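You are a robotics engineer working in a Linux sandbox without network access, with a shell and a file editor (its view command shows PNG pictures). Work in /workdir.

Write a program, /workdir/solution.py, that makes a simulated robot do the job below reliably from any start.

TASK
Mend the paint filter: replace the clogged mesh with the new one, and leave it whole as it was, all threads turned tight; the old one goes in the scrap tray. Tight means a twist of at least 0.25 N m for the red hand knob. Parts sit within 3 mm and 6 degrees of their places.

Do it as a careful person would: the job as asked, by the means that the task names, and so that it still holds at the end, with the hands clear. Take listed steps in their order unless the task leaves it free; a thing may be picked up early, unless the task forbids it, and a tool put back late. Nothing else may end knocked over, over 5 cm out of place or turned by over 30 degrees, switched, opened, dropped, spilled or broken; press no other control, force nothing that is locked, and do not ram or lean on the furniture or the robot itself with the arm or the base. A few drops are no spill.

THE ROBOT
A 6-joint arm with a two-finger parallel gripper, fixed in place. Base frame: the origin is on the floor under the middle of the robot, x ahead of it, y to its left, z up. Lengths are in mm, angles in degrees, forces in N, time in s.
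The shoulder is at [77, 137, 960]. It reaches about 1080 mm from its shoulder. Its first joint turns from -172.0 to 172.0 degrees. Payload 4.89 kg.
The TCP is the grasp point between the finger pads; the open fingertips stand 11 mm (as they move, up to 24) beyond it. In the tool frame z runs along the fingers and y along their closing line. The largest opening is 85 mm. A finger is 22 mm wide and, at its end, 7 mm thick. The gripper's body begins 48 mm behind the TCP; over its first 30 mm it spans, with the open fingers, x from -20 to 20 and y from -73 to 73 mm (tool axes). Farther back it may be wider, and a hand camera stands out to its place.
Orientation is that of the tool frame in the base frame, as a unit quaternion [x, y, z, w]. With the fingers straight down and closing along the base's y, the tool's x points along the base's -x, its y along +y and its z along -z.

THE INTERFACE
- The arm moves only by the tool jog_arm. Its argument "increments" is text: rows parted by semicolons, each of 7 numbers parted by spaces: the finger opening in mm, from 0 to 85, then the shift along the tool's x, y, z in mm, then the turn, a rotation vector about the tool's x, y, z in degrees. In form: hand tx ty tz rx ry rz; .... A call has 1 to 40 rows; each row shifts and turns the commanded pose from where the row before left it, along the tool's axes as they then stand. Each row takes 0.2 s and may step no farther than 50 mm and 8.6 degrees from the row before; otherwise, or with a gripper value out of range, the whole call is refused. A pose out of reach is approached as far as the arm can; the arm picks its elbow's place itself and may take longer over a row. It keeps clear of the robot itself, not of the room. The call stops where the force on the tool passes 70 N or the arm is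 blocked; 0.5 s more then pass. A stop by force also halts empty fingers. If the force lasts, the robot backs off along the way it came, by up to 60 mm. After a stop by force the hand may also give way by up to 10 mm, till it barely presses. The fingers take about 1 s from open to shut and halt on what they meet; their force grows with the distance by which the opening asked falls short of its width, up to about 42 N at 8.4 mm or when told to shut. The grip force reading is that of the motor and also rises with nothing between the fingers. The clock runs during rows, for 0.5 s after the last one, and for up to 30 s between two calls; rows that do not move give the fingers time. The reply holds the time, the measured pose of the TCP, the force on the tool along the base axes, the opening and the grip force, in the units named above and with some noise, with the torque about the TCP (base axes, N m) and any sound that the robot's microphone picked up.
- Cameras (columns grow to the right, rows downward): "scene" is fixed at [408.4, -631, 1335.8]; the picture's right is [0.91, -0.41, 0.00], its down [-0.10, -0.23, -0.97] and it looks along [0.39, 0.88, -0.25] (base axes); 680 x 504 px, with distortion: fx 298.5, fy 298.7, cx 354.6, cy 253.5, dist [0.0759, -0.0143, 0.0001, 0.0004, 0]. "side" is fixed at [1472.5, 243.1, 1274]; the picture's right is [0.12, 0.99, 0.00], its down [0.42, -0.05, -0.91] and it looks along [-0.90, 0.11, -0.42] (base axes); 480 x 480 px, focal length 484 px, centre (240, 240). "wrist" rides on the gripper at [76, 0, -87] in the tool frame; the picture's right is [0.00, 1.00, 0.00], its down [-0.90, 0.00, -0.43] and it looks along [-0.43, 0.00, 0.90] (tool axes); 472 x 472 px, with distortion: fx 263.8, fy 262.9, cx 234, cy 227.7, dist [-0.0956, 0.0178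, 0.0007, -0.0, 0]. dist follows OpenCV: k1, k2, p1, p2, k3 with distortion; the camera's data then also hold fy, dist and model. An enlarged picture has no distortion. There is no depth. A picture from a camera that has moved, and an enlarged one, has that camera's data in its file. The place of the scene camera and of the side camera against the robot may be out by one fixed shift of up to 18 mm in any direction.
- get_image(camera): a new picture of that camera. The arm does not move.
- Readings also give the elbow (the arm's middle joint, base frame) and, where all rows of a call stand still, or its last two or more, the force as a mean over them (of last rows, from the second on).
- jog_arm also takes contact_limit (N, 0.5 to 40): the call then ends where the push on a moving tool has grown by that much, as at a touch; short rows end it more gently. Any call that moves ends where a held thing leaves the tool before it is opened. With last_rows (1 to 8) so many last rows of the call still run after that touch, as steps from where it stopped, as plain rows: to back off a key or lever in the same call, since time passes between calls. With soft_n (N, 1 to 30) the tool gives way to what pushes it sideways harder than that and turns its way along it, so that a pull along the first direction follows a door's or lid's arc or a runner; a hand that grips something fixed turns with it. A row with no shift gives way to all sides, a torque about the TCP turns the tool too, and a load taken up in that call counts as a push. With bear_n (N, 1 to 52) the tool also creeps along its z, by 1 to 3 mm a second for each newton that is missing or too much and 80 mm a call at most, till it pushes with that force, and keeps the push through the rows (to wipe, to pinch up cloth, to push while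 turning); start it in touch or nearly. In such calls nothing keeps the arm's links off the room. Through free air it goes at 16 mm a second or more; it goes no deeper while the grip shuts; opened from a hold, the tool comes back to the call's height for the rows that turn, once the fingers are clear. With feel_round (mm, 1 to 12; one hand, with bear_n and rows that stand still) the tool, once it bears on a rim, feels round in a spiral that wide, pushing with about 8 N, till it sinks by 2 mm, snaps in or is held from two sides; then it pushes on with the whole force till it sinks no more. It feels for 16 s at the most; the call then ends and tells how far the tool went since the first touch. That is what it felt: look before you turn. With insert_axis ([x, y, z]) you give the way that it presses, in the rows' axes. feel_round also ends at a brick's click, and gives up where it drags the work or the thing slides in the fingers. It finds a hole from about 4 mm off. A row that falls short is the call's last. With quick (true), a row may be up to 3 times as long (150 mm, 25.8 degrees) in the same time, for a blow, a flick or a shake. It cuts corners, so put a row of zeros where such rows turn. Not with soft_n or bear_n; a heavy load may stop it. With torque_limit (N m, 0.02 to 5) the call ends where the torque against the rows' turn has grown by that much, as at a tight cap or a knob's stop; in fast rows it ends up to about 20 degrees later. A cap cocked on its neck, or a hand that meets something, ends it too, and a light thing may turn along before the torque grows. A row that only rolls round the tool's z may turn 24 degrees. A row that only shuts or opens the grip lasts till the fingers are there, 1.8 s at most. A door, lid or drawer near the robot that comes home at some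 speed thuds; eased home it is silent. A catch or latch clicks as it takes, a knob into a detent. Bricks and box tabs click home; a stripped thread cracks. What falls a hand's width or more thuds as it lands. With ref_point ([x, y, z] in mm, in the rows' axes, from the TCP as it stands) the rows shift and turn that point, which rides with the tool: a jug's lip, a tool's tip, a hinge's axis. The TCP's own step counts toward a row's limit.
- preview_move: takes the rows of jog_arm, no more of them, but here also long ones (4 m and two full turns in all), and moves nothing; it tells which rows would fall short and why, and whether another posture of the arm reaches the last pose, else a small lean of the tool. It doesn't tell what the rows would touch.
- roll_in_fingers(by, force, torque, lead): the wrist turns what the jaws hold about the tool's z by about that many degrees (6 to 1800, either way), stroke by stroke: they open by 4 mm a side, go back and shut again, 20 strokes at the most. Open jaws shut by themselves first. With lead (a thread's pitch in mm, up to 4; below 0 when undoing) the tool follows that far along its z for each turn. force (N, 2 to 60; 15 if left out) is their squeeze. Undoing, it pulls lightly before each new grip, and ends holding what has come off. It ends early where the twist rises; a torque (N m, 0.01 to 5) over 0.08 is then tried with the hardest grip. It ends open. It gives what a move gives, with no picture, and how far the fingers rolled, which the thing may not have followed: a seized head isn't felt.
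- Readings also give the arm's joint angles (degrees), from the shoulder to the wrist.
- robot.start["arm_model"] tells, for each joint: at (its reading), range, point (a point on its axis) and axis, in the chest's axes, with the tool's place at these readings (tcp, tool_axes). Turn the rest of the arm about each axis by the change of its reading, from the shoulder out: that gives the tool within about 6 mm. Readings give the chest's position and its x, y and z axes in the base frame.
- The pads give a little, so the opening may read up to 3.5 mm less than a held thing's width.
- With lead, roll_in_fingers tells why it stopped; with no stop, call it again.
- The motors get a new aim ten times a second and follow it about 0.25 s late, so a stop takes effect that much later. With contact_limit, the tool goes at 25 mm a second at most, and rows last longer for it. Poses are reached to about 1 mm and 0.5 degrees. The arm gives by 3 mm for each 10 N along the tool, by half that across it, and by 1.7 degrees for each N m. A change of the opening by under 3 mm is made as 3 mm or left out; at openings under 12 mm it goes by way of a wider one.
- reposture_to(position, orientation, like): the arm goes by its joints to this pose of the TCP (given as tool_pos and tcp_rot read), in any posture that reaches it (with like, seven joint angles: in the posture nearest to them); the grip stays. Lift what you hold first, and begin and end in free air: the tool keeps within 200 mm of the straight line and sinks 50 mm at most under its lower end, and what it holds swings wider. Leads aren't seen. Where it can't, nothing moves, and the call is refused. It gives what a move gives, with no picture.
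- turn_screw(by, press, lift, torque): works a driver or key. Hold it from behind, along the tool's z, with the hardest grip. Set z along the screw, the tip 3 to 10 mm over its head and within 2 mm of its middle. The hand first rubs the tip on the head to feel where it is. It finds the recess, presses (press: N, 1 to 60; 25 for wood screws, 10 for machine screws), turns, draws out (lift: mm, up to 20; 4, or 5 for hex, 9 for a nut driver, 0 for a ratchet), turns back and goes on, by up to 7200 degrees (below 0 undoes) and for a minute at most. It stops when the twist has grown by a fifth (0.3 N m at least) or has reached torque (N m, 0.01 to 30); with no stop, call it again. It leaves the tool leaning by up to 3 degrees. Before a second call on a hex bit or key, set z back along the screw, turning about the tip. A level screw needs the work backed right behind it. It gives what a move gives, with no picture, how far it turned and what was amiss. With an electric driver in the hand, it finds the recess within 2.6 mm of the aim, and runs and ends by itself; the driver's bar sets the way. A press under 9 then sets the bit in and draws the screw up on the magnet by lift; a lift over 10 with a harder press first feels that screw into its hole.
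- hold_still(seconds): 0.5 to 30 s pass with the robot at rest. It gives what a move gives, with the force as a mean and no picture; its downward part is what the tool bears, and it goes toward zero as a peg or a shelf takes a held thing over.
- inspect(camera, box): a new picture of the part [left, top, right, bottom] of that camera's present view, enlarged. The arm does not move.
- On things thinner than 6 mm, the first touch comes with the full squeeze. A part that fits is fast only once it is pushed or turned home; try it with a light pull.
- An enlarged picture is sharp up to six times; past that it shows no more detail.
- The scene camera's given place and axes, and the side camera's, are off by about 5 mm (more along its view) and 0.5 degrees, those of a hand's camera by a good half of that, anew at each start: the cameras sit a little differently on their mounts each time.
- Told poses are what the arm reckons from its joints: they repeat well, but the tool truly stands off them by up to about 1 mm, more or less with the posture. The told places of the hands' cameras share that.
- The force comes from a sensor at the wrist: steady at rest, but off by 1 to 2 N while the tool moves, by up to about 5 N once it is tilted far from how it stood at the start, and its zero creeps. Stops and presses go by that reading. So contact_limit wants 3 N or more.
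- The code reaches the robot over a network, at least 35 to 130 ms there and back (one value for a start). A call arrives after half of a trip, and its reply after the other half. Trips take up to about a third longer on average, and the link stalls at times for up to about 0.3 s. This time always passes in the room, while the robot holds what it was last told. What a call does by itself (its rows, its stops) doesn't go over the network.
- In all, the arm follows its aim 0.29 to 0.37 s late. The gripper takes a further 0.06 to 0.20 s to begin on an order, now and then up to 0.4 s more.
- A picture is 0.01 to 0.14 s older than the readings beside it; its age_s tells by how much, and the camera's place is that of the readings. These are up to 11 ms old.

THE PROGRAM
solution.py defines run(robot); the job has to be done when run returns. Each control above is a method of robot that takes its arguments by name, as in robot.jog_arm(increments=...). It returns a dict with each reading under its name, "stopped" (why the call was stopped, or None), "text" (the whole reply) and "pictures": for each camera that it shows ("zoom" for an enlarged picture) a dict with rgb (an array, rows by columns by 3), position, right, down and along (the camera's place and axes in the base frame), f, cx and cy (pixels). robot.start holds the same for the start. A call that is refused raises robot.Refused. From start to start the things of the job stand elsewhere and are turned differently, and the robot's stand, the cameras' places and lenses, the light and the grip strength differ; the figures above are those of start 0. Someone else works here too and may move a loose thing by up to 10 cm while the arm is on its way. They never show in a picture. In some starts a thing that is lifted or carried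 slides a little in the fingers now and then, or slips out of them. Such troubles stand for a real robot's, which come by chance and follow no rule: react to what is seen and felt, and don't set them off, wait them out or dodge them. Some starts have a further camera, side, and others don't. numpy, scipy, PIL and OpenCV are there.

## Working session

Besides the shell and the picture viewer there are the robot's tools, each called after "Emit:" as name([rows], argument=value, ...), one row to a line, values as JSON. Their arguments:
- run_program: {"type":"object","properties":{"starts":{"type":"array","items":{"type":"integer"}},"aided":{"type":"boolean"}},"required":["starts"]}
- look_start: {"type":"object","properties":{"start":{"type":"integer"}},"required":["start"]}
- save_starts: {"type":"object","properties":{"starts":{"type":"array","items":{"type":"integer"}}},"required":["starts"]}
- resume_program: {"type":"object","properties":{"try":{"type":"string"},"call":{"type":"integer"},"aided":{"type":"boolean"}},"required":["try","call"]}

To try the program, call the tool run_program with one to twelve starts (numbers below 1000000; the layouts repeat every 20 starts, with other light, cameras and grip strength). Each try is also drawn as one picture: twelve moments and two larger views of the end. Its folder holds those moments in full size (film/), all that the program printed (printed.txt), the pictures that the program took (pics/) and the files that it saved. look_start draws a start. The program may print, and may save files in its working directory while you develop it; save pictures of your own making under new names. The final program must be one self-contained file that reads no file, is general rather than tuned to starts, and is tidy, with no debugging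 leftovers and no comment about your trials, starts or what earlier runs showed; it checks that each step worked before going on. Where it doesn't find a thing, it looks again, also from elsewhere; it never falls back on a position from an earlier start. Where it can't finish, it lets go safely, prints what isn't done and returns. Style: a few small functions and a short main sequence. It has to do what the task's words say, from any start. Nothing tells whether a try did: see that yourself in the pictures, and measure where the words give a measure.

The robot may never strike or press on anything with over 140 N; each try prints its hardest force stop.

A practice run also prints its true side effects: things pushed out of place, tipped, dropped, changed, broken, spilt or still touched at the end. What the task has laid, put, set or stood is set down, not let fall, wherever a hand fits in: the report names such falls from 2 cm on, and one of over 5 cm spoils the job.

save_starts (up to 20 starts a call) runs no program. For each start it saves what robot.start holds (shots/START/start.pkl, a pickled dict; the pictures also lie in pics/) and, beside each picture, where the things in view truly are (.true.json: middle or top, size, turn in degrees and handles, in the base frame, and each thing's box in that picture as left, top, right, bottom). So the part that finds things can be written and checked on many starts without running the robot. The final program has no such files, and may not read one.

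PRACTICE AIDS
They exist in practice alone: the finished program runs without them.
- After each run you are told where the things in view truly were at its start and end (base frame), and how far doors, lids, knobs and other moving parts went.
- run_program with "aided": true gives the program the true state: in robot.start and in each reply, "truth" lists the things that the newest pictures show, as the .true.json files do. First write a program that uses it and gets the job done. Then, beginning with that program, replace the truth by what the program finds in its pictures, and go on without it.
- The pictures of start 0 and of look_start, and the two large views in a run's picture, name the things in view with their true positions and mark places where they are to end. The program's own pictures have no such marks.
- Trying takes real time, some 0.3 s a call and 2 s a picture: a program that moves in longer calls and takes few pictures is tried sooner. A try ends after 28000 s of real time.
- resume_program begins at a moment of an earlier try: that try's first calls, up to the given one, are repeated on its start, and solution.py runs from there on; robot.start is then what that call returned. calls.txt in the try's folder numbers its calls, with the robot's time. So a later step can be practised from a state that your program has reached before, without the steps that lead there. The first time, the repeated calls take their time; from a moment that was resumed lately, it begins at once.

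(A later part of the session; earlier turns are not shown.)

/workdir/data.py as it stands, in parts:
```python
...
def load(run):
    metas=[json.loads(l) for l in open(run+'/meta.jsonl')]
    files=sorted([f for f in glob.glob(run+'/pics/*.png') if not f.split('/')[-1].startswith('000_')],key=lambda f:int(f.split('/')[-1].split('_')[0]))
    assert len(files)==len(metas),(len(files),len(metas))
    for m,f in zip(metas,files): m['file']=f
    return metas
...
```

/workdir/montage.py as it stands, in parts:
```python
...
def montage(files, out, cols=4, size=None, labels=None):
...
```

View /workdir/tmp/m.png

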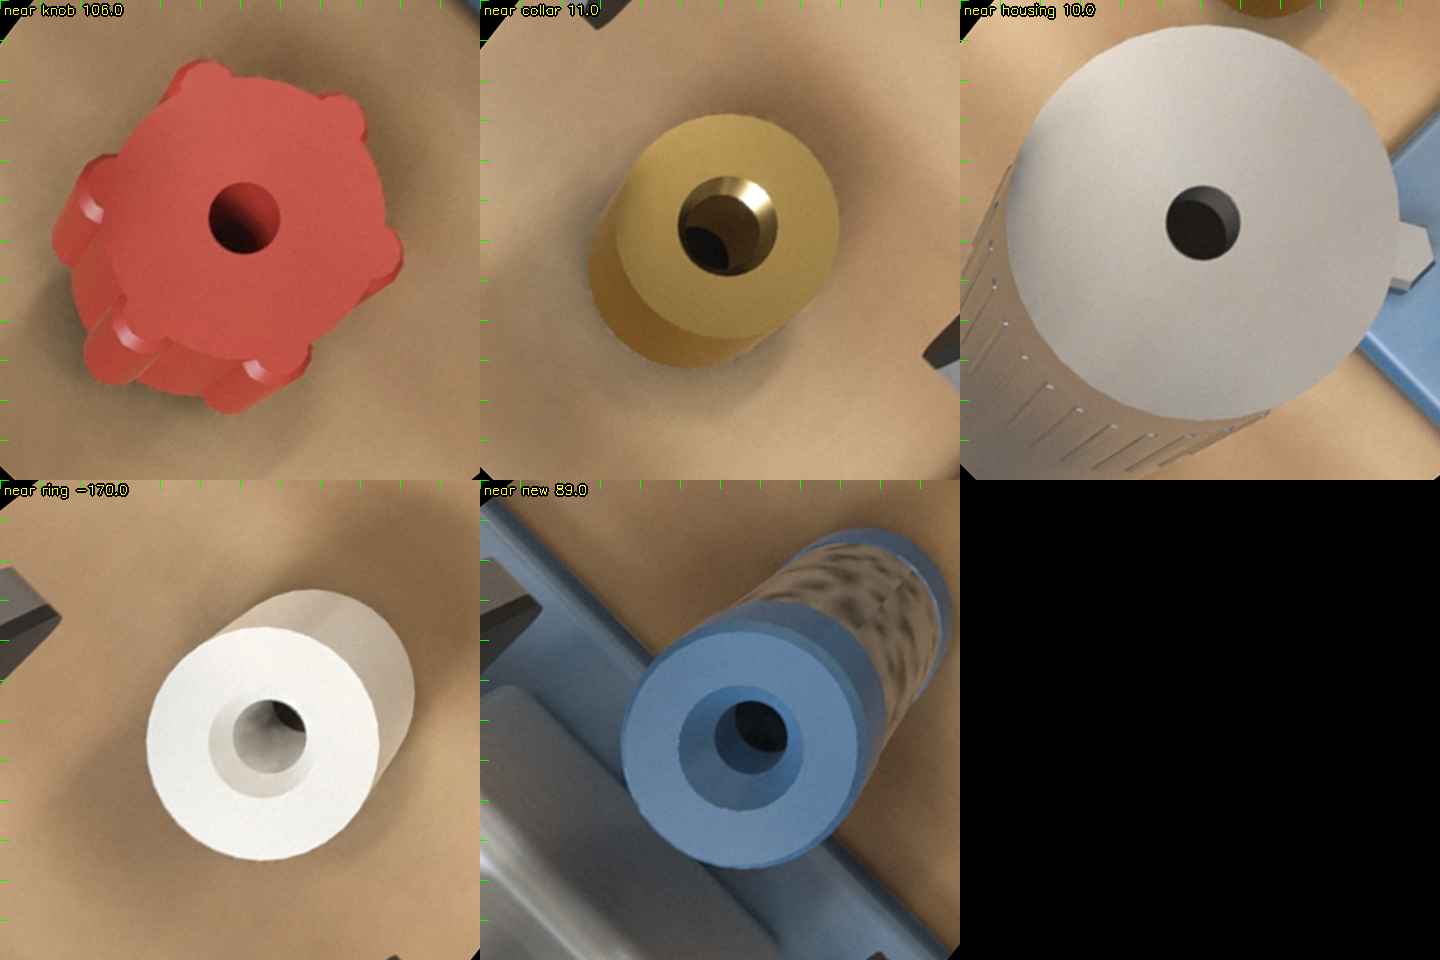

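```bash
cd /workdir && ls && cat aided1.py && cat data.py montage.py && nproc && free -g
```

```text
aided1.py
data.py
explib.py
mk.sh
montage.py
pics
runs
shots
solution.py
start0
tmp
import numpy as np, time, json, cv2
from scipy.spatial.transform import Rotation as R
np.set_printoptions(precision=1,suppress=True,linewidth=170)
DOWN=R.from_quat([0,1,0,0])
UP=np.array([0,0,1.])
def yawrot(a): return R.from_euler('z',a,degrees=True)*DOWN
def unit(a): return np.array([np.cos(np.radians(a)),np.sin(np.radians(a)),0])
def stretch(p,r):
    z=r.apply([0,0,1]); w=p-242*z-[60,0,960]
    q=np.arctan2(w[1],w[0])-np.arcsin(133/np.hypot(w[0],w[1]))
    n=np.array([-np.sin(q),np.cos(q),0]); a=np.cross(z,n); a/=np.linalg.norm(a)
    return np.linalg.norm(w-133*n-100*a)
def heading(p):
    return np.degrees(np.arctan2(p[1],p[0]-60)-np.arcsin(133/np.hypot(p[0]-60,p[1])))
def leaned(p,yaw):
    for t in range(0,45,2):
        r=R.from_rotvec(-np.radians(t)*unit(heading(p)+90))*yawrot(yaw)
        if stretch(p,r)<800: break
    return r
SHORT={'new mesh':'new','clogged mesh':'old','filter housing':'housing','brass seal collar':'collar','red hand knob':'knob','white pressure ring':'ring','scrap tray':'tray'}
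class Arm:
    def __init__(s,robot):
        s.robot=robot; s.st=robot.start; s.hand=85; s.T={}; s.held=None
        s.p,s.r=s.measured(); s.note(s.st); s.meta=open('meta.jsonl','w')
    def note(s,r):
        for t in r.get('truth',[]):
            if t['name'] in SHORT: s.T[SHORT[t['name']]]=t
    def pos(s,n): return np.array(s.T[n].get('centre',s.T[n].get('top')),float)
    def measured(s): return np.array(s.st['tool_pos'],float),R.from_quat(s.st['tcp_rot'])
    def show(s,tag):
        st=s.st; p,r=s.measured()
        known=('time_s','tool_pos','tcp_rot','ft_force','wrist_torque','gripper_width','gripper_force','joint angles','elbow','joints allow','chest','stopped in','mean force')
        extra=[l for l in st['text'].split('\n') if not l.startswith(known)]
        h=''
        if s.held: h='| %s %s tilt %s'%(s.held,r.inv().apply(s.pos(s.held)-p),s.T[s.held].get('tilt'))
        print(tag,'t',st['time_s'],p,'rot',np.degrees((r*DOWN.inv()).as_rotvec()),'j6',st['joint angles'][6],'F',st['ft_force'],'Tz',st['wrist_torque'][2],'w',st['gripper_width'],st['gripper_force'],(st['stopped'] or '')[:70],extra or '',h,flush=True)
    def jog(s,rows,tag='jog',**k):
        for row in rows:
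            s.p=s.p+s.r.apply(row[1:4]); s.r=s.r*R.from_rotvec(np.radians(row[4:7]))
        s.st=s.robot.jog_arm(increments='; '.join(' '.join('%.3f'%v for v in r) for r in rows),**k); s.note(s.st)
        p,r=s.measured(); dr=(s.r.inv()*r).as_rotvec()
        g=1 if (s.st['stopped'] or np.linalg.norm(p-s.p)>4 or np.linalg.norm(dr)>.04) else .2
        s.p=s.p+g*(p-s.p); s.r=s.r*R.from_rotvec(g*dr)
        s.show(tag)
    def yaw(s):
        x=s.r.apply([-1,0,0]); y=np.degrees(np.arctan2(x[1],x[0]))
        ref=s.st['joint angles'][0]-s.st['joint angles'][6]
        return ref+(y-ref+180)%360-180
    def go(s,p,yaw=None,hand=None,step=45,tag='go',**k):
        if hand is not None: s.hand=hand
        p=np.array(p,float); y0=s.yaw(); yaw=y0 if yaw is None else yaw
        yaw=heading(p)+(yaw-heading(p)+180)%360-180
        t0=yawrot(y0).inv()*s.r; t1=yawrot(yaw).inv()*leaned(p,yaw)
        n=int(max(1,np.ceil(np.linalg.norm(p-s.p)/step),np.ceil((abs(yaw-y0)+np.degrees((t0.inv()*t1).magnitude()))/8)))
        rows=[];pp,rr=s.p,s.r
        for i in range(1,n+1):
            f=i/n; pn=s.p+f*(p-s.p); rn=yawrot(y0+f*(yaw-y0))*t0*R.from_rotvec(f*(t0.inv()*t1).as_rotvec())
            rows.append([s.hand,*rr.inv().apply(pn-pp),*np.degrees((rr.inv()*rn).as_rotvec())]); pp,rr=pn,rn
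        for i in range(0,n,40):
            s.jog(rows[i:i+40],tag,**k)
            if s.st['stopped']: break
    def grip(s,w): s.hand=w; s.jog([[w,0,0,0,0,0,0]],'grip')
    def roll(s,a,step=24,dz=0,tag='roll',**k):
        n=int(np.ceil(abs(a)/step)); s.jog([[s.hand,0,0,dz/n,0,0,a/n]]*n,tag,**k)
    def log(s,tag,r):
        s.note(r); s.meta.write(json.dumps(dict(tag=tag,pos=s.st['tool_pos'],rot=s.st['tcp_rot'],w=s.st['gripper_width'],T=s.T,all=r.get('truth')))+'\n'); s.meta.flush()
    def pic(s,tag): s.log(tag,s.robot.get_image(camera='wrist'))
    def zoom(s,P,half,tag):
        p,r=s.measured(); d=r.inv().apply(P-p)-[76,0,-87]
        c=np.array([d[1],d@[-.903,0,-.43],d@[-.43,0,.903]]); xy=c[:2]/c[2]; r2=xy@xy; xy*=1-.0956*r2
        u,v=xy*263+[234,228]; h=263*half/c[2]
        s.log(tag,s.robot.inspect(camera='wrist',box=[int(np.clip(q,0,472)) for q in (u-h,v-h,u+h,v+h)]))
Z=735
# height, width, grip height of the TCP over the foot, seat z
PART=dict(knob=(24,36,33,860),collar=(12,27,27,841),housing=(74,48,73,767),ring=(16,28,27,817),old=(50,30,62,767),new=(50,30,62,767))
def run(robot):
    a=Arm(robot)
    a.go([a.p[0],a.p[1],1180],tag='rise'); a.go([60+500*np.cos(.6),500*np.sin(.6),1180],20); a.pic('scan')
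    F=a.pos('housing'); psi=a.T['housing']['yaw']; h=heading(F)
    F[2]=0
    for k,(d,y) in enumerate(((0,h),(150,h+120),(150,h-120),(200,h))):
        P=F-(d-76)*unit(y)+1100*UP
        a.go(P,y,tag='survey'); a.pic('survey')
    for dy,z in ((0,1000),(0,930),(120,930),(-120,930)):
        a.go(F+z*UP,h+dy,tag='calib'); a.zoom(F+877*UP,40,'calib')
    B=lambda x,y:F+x*unit(psi)+y*unit(psi+90)
    def free(taken):
        best=None
        for x in range(-120,141,10):
            for y in range(-130,121,10):
                P=B(x,y); c=min([np.linalg.norm((P-q)[:2])-rad for q,rad in taken]+[np.hypot(max(abs(x)-65,0),max(abs(y)-40,0))+10, np.hypot(x,y)-25])
                sc=min(c,65)-.02*np.hypot(x,y)-max(0,np.hypot(P[0]-60,P[1])-850)
                if best is None or sc>best[0]: best=sc,P
        return best[1]
    def out_yaw(P):
        y=psi+(90 if (P-F)@unit(psi+90)<0 else -90)
        return y
    def lift(n,P,z):
        a.held=n; a.zoom(a.pos(n),45,'gripped '+n)
        a.go([P[0],P[1],z],step=10,tag='lift'); a.zoom(a.pos(n),45,'lifted '+n)
    def take(n,P,foot,yaw):
        H,W,G,_=PART[n]
        a.go([a.p[0],a.p[1],max(a.p[2],930)]); a.go([P[0],P[1],940],yaw,hand=W+18); a.pic('above '+n)
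        P=a.pos(n); a.go([P[0],P[1],max(foot+H+45,foot+G+20,900 if foot>Z else 0)]); a.zoom(P+H/2*UP,40,'near '+n)
        P=a.pos(n); a.go([P[0],P[1],foot+G],step=5,contact_limit=5,tag='down')
        a.grip(W-12); lift(n,P,880+G+5)
    def lower(n,P,z,lim):
        for i in range(6):
            a.go([P[0],P[1],z-4],step=4,contact_limit=lim,tag='lower')
            if a.p[2]<z+1.5: break
    def put(n,P,floor,yaw):
        H,W,G,_=PART[n]
        a.go([P[0],P[1],a.p[2]],yaw,tag='carry'); a.pic('carried '+n)
        a.go([P[0],P[1],floor+G+20],tag='carry'); a.zoom(a.pos(n),45,'carried '+n)
        lower(n,P,floor+G,3); a.grip(W+16); a.held=None; a.go([P[0],P[1],930])
    def fit(n):
        H,W,G,seat=PART[n]
        a.go([F[0],F[1],a.p[2]],psi if n=='knob' else None,tag='carry'); a.zoom(a.pos(n),45,'over rod '+n)
        a.go([F[0],F[1],874+G],tag='carry')
        lower(n,F,seat+G,6)
        if n!='knob':
            a.grip(W+16); a.held=None; a.go([F[0],F[1],930]); a.zoom(F+(seat+H)*UP,45,'fitted '+n)
    # undo
    y0=min((psi+60*k for k in range(-6,7) if psi+60*k>h-168))
    a.go(F+930*UP,y0,hand=54); z=886; a.go(F+z*UP,step=10)
    for k in range(12):
        a.grip(24)
        if k==0:
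            for i in range(3): a.roll(-4,2,tag='break')
            a.roll(-288,dz=-1.04)
        else: a.roll(-300,dz=-1.04)
        z+=1.04
        a.jog([[24,0,0,-2.5,0,0,0]]+[[24,0,0,0,0,0,0]]*2,'pull'); print('   knob',a.T['knob']['foot_top_z'])
        if a.st['ft_force'][2]>-3: break
        a.jog([[24,0,0,2.5,0,0,0]],'back')
        a.grip(50); a.roll(300); a.go(F+z*UP,y0)
    lift('knob',F,920)
    taken=lambda:[(a.pos('new'),15),(a.pos('tray'),85)]+[(P,24) for P in spots.values()]
    spots={}
    for n in ('knob','collar','housing','ring'):
        if n!='knob': take(n,F,PART[n][3],h)
        P=free(taken()); spots[n]=P; put(n,P,Z,out_yaw(P))
    take('old',F,767,h)
    P=a.pos('tray'); put('old',P,Z+4,heading(P))
    P=a.pos('new'); yw=out_yaw(P)
    take('new',P,Z,yw); fit('new')
    for n in ('ring','housing','collar','knob'):
        P=a.pos(n); take(n,P,Z,out_yaw(P) if n!='knob' else min((a.T['knob']['yaw']+60*k for k in range(-6,7)),key=lambda y:abs(y-out_yaw(P)))); fit(n)
    a.held=None
    y1=max((psi+60*k for k in range(-6,7) if psi+60*k<h+168))
    z=a.p[2]
    for k in range(12):
        span=a.yaw()-(y1-300)
        a.roll(span,24 if k<5 else 10,dz=1.25*span/360,torque_limit=.12,bear_n=3); print('   knob',a.T['knob']['foot_top_z'])
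        z-=1.25*span/360
        if a.st['stopped']: break
        a.grip(50); a.roll(-300); a.go(F+z*UP,y1); a.grip(24)
    for k in range(25):
        a.jog([[24,0,0,0,0,0,1]]*2+[[24,0,0,0,0,0,0]]*2,'tighten')
        if a.st['wrist_torque'][2]>.5: break
    a.grip(54); a.go(F+960*UP); a.zoom(F+877*UP,45,'end'); a.pic('end')
    for n,t in a.T.items(): print(n,t.get('centre'),t.get('tilt'),t.get('yaw'))
import json, glob, cv2, numpy as np
def load(run):
    metas=[json.loads(l) for l in open(run+'/meta.jsonl')]
    files=sorted([f for f in glob.glob(run+'/pics/*.png') if not f.split('/')[-1].startswith('000_')],key=lambda f:int(f.split('/')[-1].split('_')[0]))
    assert len(files)==len(metas),(len(files),len(metas))
    for m,f in zip(metas,files): m['file']=f
    return metas
def pic(m):
    f=m if isinstance(m,str) else m['file']
    c=json.load(open(f[:-4]+'.json'))
    for k in ('position','right','down','along','dist'):
        if k in c: c[k]=np.array(c[k],float)
    c['rgb']=cv2.imread(f)[...,::-1].copy()
    return c
import sys, cv2, numpy as np
def montage(files, out, cols=4, size=None, labels=None):
    ims=[cv2.imread(f) if isinstance(f,str) else f for f in files]
    if size: ims=[cv2.resize(i,(size,int(i.shape[0]*size/i.shape[1])),interpolation=cv2.INTER_AREA if size<i.shape[1] else cv2.INTER_CUBIC) for i in ims]
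    h=max(i.shape[0] for i in ims); w=max(i.shape[1] for i in ims)
    rows=(len(ims)+cols-1)//cols
    M=np.zeros((rows*h,cols*w,3),np.uint8)
    for k,i in enumerate(ims):
        i=i.copy()
        lab=labels[k] if labels else (files[k][-28:] if isinstance(files[k],str) else str(k))
        cv2.putText(i,lab,(3,14),0,0.45,(0,0,0),3); cv2.putText(i,lab,(3,14),0,0.45,(0,255,255),1)
        M[(k//cols)*h:(k//cols)*h+i.shape[0],(k%cols)*w:(k%cols)*w+i.shape[1]]=i
    cv2.imwrite(out,M)
if __name__=='__main__':
    montage(sys.argv[4:],sys.argv[1],int(sys.argv[2]),int(sys.argv[3]) or None)
2
               total        used        free      shared  buff/cache   available
Mem:               3           0           3           0           0           3
Swap:              0           0           0
```

```bash
cd /workdir && ls runs runs/011_start8 runs/011_start8/pics | head -120 && cat shots/0/*.true.json | head -50; ls shots/0 shots/0/pics
```

```text
runs:
002_start0
003_start1
004_start1
005_start1
006_start1
007_start1
008_start1
009_start1
010_start1
011_start0
011_start15
011_start2
011_start4
011_start7
011_start8

runs/011_start8:
calls.txt
film
film.png
meta.jsonl
pics
printed.txt
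solution.py

runs/011_start8/pics:
000_scene.json
000_scene.png
000_side.json
000_side.png
000_wrist.json
000_wrist.png
003_wrist.json
003_wrist.png
006_wrist.json
006_wrist.png
009_wrist.json
009_wrist.png
012_wrist.json
012_wrist.png
014_wrist.json
014_wrist.png
017_zoom.json
017_zoom.png
019_zoom.json
019_zoom.png
022_zoom.json
022_zoom.png
025_zoom.json
025_zoom.png
098_zoom.json
098_zoom.png
101_zoom.json
101_zoom.png
103_wrist.json
103_wrist.png
105_zoom.json
105_zoom.png
112_wrist.json
112_wrist.png
114_zoom.json
114_zoom.png
118_zoom.json
118_zoom.png
120_zoom.json
120_zoom.png
122_wrist.json
122_wrist.png
125_zoom.json
125_zoom.png
132_wrist.json
132_wrist.png
134_zoom.json
134_zoom.png
137_zoom.json
137_zoom.png
140_zoom.json
140_zoom.png
142_wrist.json
142_wrist.png
144_zoom.json
144_zoom.png
151_wrist.json
151_wrist.png
153_zoom.json
153_zoom.png
156_zoom.json
156_zoom.png
158_zoom.json
158_zoom.png
161_wrist.json
161_wrist.png
163_zoom.json
163_zoom.png
170_wrist.json
170_wrist.png
172_zoom.json
172_zoom.png
175_zoom.json
175_zoom.png
177_zoom.json
177_zoom.png
180_wrist.json
180_wrist.png
182_zoom.json
182_zoom.png
188_wrist.json
188_wrist.png
191_zoom.json
191_zoom.png
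194_zoom.json
194_zoom.png
196_zoom.json
196_zoom.png
198_zoom.json
198_zoom.png
204_zoom.json
204_zoom.png
207_wrist.json
shots/0:
pics
start.pkl

shots/0/pics:
000_scene.json
000_scene.png
000_scene.true.json
000_side.json
000_side.png
000_side.true.json
000_wrist.json
000_wrist.png
000_wrist.true.jsoncat: 'shots/0/*.true.json': No such file or directory
```

```bash
cd /workdir && cat shots/0/pics/000_scene.true.json | head -c 5000; echo; cat runs/011_start8/pics/017_zoom.json; cat runs/011_start8/pics/003_wrist.json; python3 -c "
import data, montage
m=data.load('runs/011_start8')
for i,x in enumerate(m): print(i,x['tag'],x['pos'],x['w'],x['file'][-14:])
montage.montage([x['file'] for x in m[:12]],'tmp/m.png',4,400,[x['tag'] for x in m[:12]])
"
```

```text
{"time_s": 0.0, "things": [{"name": "new mesh", "centre": [758.0, 515.0, 760.0], "size": [30.0, 30.0, 50.0], "yaw": -160.0, "tilt": 0, "foot_top_z": [735.0, 785.0], "box": [319, 305, 326, 318]}, {"name": "filter housing", "centre": [660.0, 375.0, 804.0], "size": [48.0, 48.0, 74.0], "yaw": 0.0, "tilt": 0, "foot_top_z": [767.0, 841.0], "box": [302, 310, 316, 333]}, {"name": "brass seal collar", "centre": [660.0, 375.0, 847.0], "size": [27.0, 27.0, 12.0], "yaw": 0.0, "tilt": 0, "foot_top_z": [841.0, 853.0], "box": [305, 308, 313, 314]}, {"name": "red hand knob", "centre": [660.0, 375.0, 865.0], "size": [41.0, 36.0, 24.0], "yaw": 0.0, "tilt": 0, "foot_top_z": [853.0, 877.0], "box": [303, 301, 314, 311]}, {"name": "scrap tray", "top": [826.0, 295.0, 739.0], "size": [120.0, 100.0], "yaw": 3.0}, {"name": "steel upright", "centre": [400.0, 310.0, 827.0], "size": [35.0, 48.0, 185.0], "yaw": 0.0, "tilt": 0, "foot_top_z": [735.0, 920.0], "box": [224, 309, 244, 371]}, {"name": "upright socket box", "centre": [305.0, 238.0, 790.0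], "size": [58.0, 40.0, 110.0], "yaw": 0.0, "tilt": 0, "foot_top_z": [735.0, 845.0], "box": [185, 353, 215, 397]}, {"name": "steel upright", "centre": [310.0, 310.0, 827.0], "size": [35.0, 48.0, 185.0], "yaw": 0.0, "tilt": 0, "foot_top_z": [735.0, 920.0], "box": [190, 315, 210, 355]}, {"name": "steel upright", "centre": [400.0, 400.0, 827.0], "size": [35.0, 48.0, 185.0], "yaw": 0.0, "tilt": 0, "foot_top_z": [735.0, 920.0], "box": [224, 298, 237, 311]}]}
{"position": [448.4, 432.3, 1086.7], "right": [-0.5724, 0.82, 0.0009], "down": [0.7389, 0.5153, 0.4343], "along": [0.3557, 0.2492, -0.9008], "f": 1307.2, "cx": 240.8, "cy": 370.6, "age_s": 0.024}{"position": [402.1, 258.1, 1266.8], "right": [-0.3365, 0.9417, -0.0033], "down": [0.849, 0.3049, 0.4315], "along": [0.4074, 0.1425, -0.9021], "f": 263.8, "cx": 234.0, "cy": 227.7, "fy": 262.9, "dist": [-0.0956, 0.0178, 0.0007, -0.0, 0], "model": "radial", "age_s": 0.043}0 scan [472.9, 282.5, 1180.6] 85.2 /003_wrist.png
1 survey [573.2, 517.9, 1101.5] 85.2 /006_wrist.png
2 survey [576.7, 443.5, 1101.3] 85.2 /009_wrist.png
3 survey [503.8, 548.9, 1100.9] 85.2 /012_wrist.png
4 survey [408.4, 404.0, 1100.1] 85.2 /014_wrist.png
5 calib [510.1, 475.1, 1001.1] 85.2 s/017_zoom.png
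6 calib [510.4, 475.6, 930.6] 85.2 s/019_zoom.png
7 calib [510.1, 475.6, 930.5] 85.2 s/022_zoom.png
8 calib [509.9, 475.4, 930.5] 85.2 s/025_zoom.png
9 gripped knob [510.3, 475.2, 897.0] 36.9 s/098_zoom.png
10 lifted knob [509.6, 474.9, 920.6] 36.9 s/101_zoom.png
11 carried knob [510.1, 374.5, 920.1] 36.9 /103_wrist.png
12 carried knob [510.1, 375.0, 787.9] 36.9 s/105_zoom.png
13 above collar [509.8, 475.3, 939.7] 45.6 /112_wrist.png
14 near collar [509.6, 475.2, 899.5] 45.6 s/114_zoom.png
15 gripped collar [510.3, 475.5, 867.7] 26.8 s/118_zoom.png
16 lifted collar [510.1, 475.8, 911.0] 26.8 s/120_zoom.png
17 carried collar [560.2, 575.5, 911.6] 26.8 /122_wrist.png
18 carried collar [560.3, 575.6, 781.9] 26.8 s/125_zoom.png
19 above housing [509.9, 475.9, 940.3] 66.0 /132_wrist.png
20 near housing [510.3, 475.8, 900.4] 66.0 s/134_zoom.png
21 gripped housing [509.8, 475.1, 840.0] 47.6 s/137_zoom.png
22 lifted housing [509.8, 475.5, 957.7] 47.6 s/140_zoom.png
23 carried housing [390.4, 475.5, 957.8] 47.6 /142_wrist.png
24 carried housing [390.0, 475.2, 828.4] 47.6 s/144_zoom.png
25 above ring [510.0, 475.8, 939.7] 46.0 /151_wrist.png
26 near ring [509.7, 475.7, 900.4] 46.0 s/153_zoom.png
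27 gripped ring [510.4, 475.5, 843.9] 27.6 s/156_zoom.png
28 lifted ring [510.2, 475.7, 911.7] 27.6 s/158_zoom.png
29 carried ring [419.4, 385.1, 911.5] 27.6 /161_wrist.png
30 carried ring [420.1, 385.7, 782.0] 27.6 s/163_zoom.png
31 above old [511.4, 475.3, 939.2] 47.6 /170_wrist.png
32 near old [510.9, 474.9, 899.6] 47.6 s/172_zoom.png
33 gripped old [510.5, 474.7, 829.5] 29.6 s/175_zoom.png
34 lifted old [510.4, 474.9, 947.2] 29.6 s/177_zoom.png
35 carried old [661.7, 391.7, 946.5] 29.6 /180_wrist.png
36 carried old [661.3, 391.8, 820.5] 29.6 s/182_zoom.png
37 above new [485.3, 535.7, 939.7] 48.8 /188_wrist.png
38 near new [486.1, 536.2, 830.1] 48.8 s/191_zoom.png
39 gripped new [486.2, 536.3, 797.7] 30.0 s/194_zoom.png
40 lifted new [485.6, 535.9, 946.5] 30.0 s/196_zoom.png
41 over rod new [509.7, 474.9, 947.1] 30.0 s/198_zoom.png
42 fitted new [510.0, 474.0, 930.7] 46.0 s/204_zoom.png
43 above ring [420.1, 385.8, 939.7] 46.0 /207_wrist.png
44 near ring [419.7, 385.2, 796.2] 46.0 s/209_zoom.png
45 gripped ring [419.7, 385.5, 761.4] 27.6 s/213_zoom.png
46 lifted ring [419.7, 385.6, 911.9] 27.6 s/215_zoom.png
47 over rod ring [509.6, 474.5, 912.3] 27.6 s/217_zoom.png
48 fitted ring [510.2, 475.3, 930.4] 43.6 s/223_zoom.png
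49 above housing [389.0, 475.6, 939.5] 65.6 /226_wrist.png
50 near housing [389.1, 474.8, 854.1] 65.6 s/228_zoom.png
51 gripped housing [389.0, 474.9, 807.6] 47.6 s/231_zoom.png
52 lifted housing [388.9, 474.8, 958.1] 47.6 s/233_zoom.png
53 over rod housing [510.5, 474.6, 957.8] 47.6 s/235_zoom.png
54 fitted housing [508.7, 474.7, 929.7] 64.0 s/241_zoom.png
55 above collar [560.2, 576.1, 939.9] 44.8 /244_wrist.png
56 near collar [560.4, 576.4, 791.4] 44.8 s/246_zoom.png
57 gripped collar [560.7, 576.4, 761.9] 26.8 s/249_zoom.png
58 lifted collar [560.0, 575.9, 911.7] 26.8 s/252_zoom.png
59 over rod collar [509.9, 475.4, 911.5] 26.8 s/254_zoom.png
60 fitted collar [509.6, 474.3, 929.7] 42.8 s/259_zoom.png
61 above knob [510.7, 374.6, 939.8] 54.0 /262_wrist.png
62 near knob [510.0, 374.5, 803.2] 54.0 s/264_zoom.png
63 gripped knob [510.4, 374.6, 767.5] 36.9 s/268_zoom.png
64 lifted knob [510.5, 374.6, 918.2] 36.4 s/270_zoom.png
65 over rod knob [510.0, 475.0, 917.0] 36.4 s/272_zoom.png
66 end [510.0, 474.9, 959.8] 53.6 s/331_zoom.png
67 end [510.0, 474.9, 959.8] 53.6 /332_wrist.png
```

View /workdir/tmp/m.png

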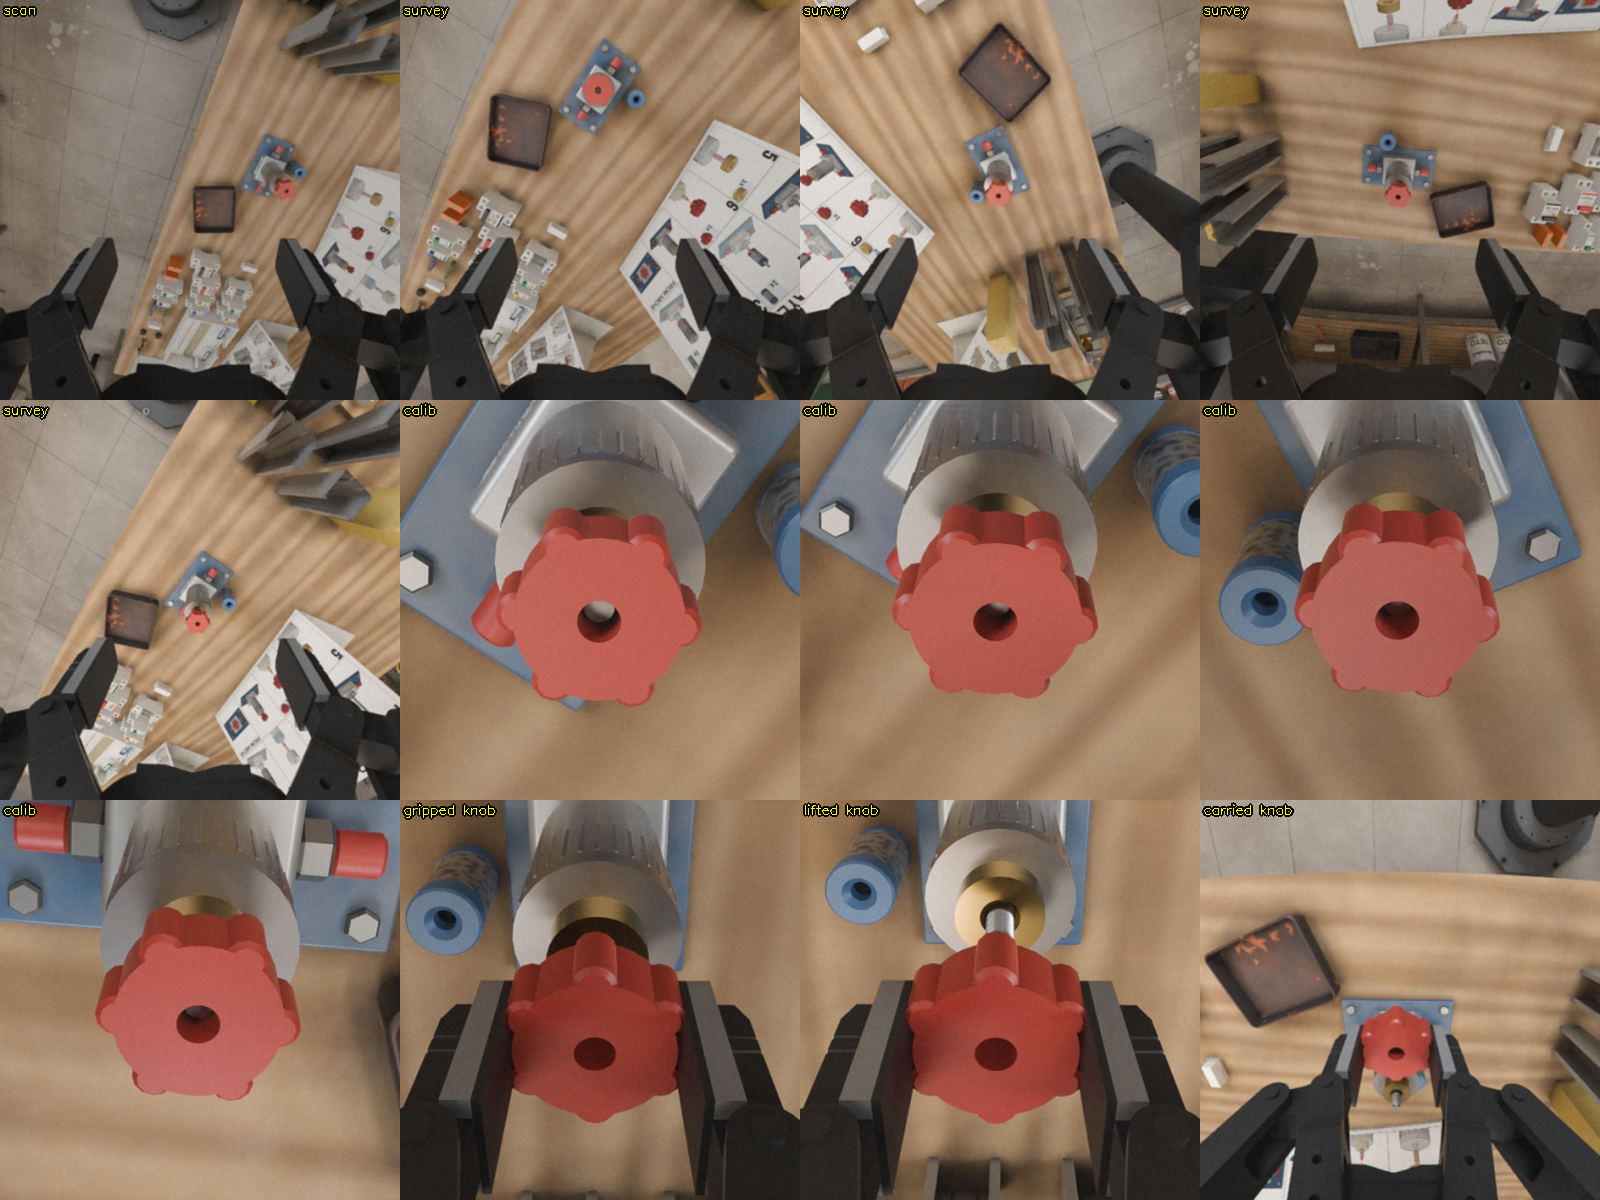

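```bash
cd /workdir && python3 -c "
import data, montage
m=data.load('runs/011_start8')
idx=[13,14,16,18,20,22,24,26,28,30,32,34,36,37,38,40,42,43,44,48,49,50,54,55,56,60,61,62,65,66]
montage.montage([m[i]['file'] for i in idx],'tmp/m.png',6,300,[m[i]['tag'] for i in idx])
"
```

```text
(no output)
```

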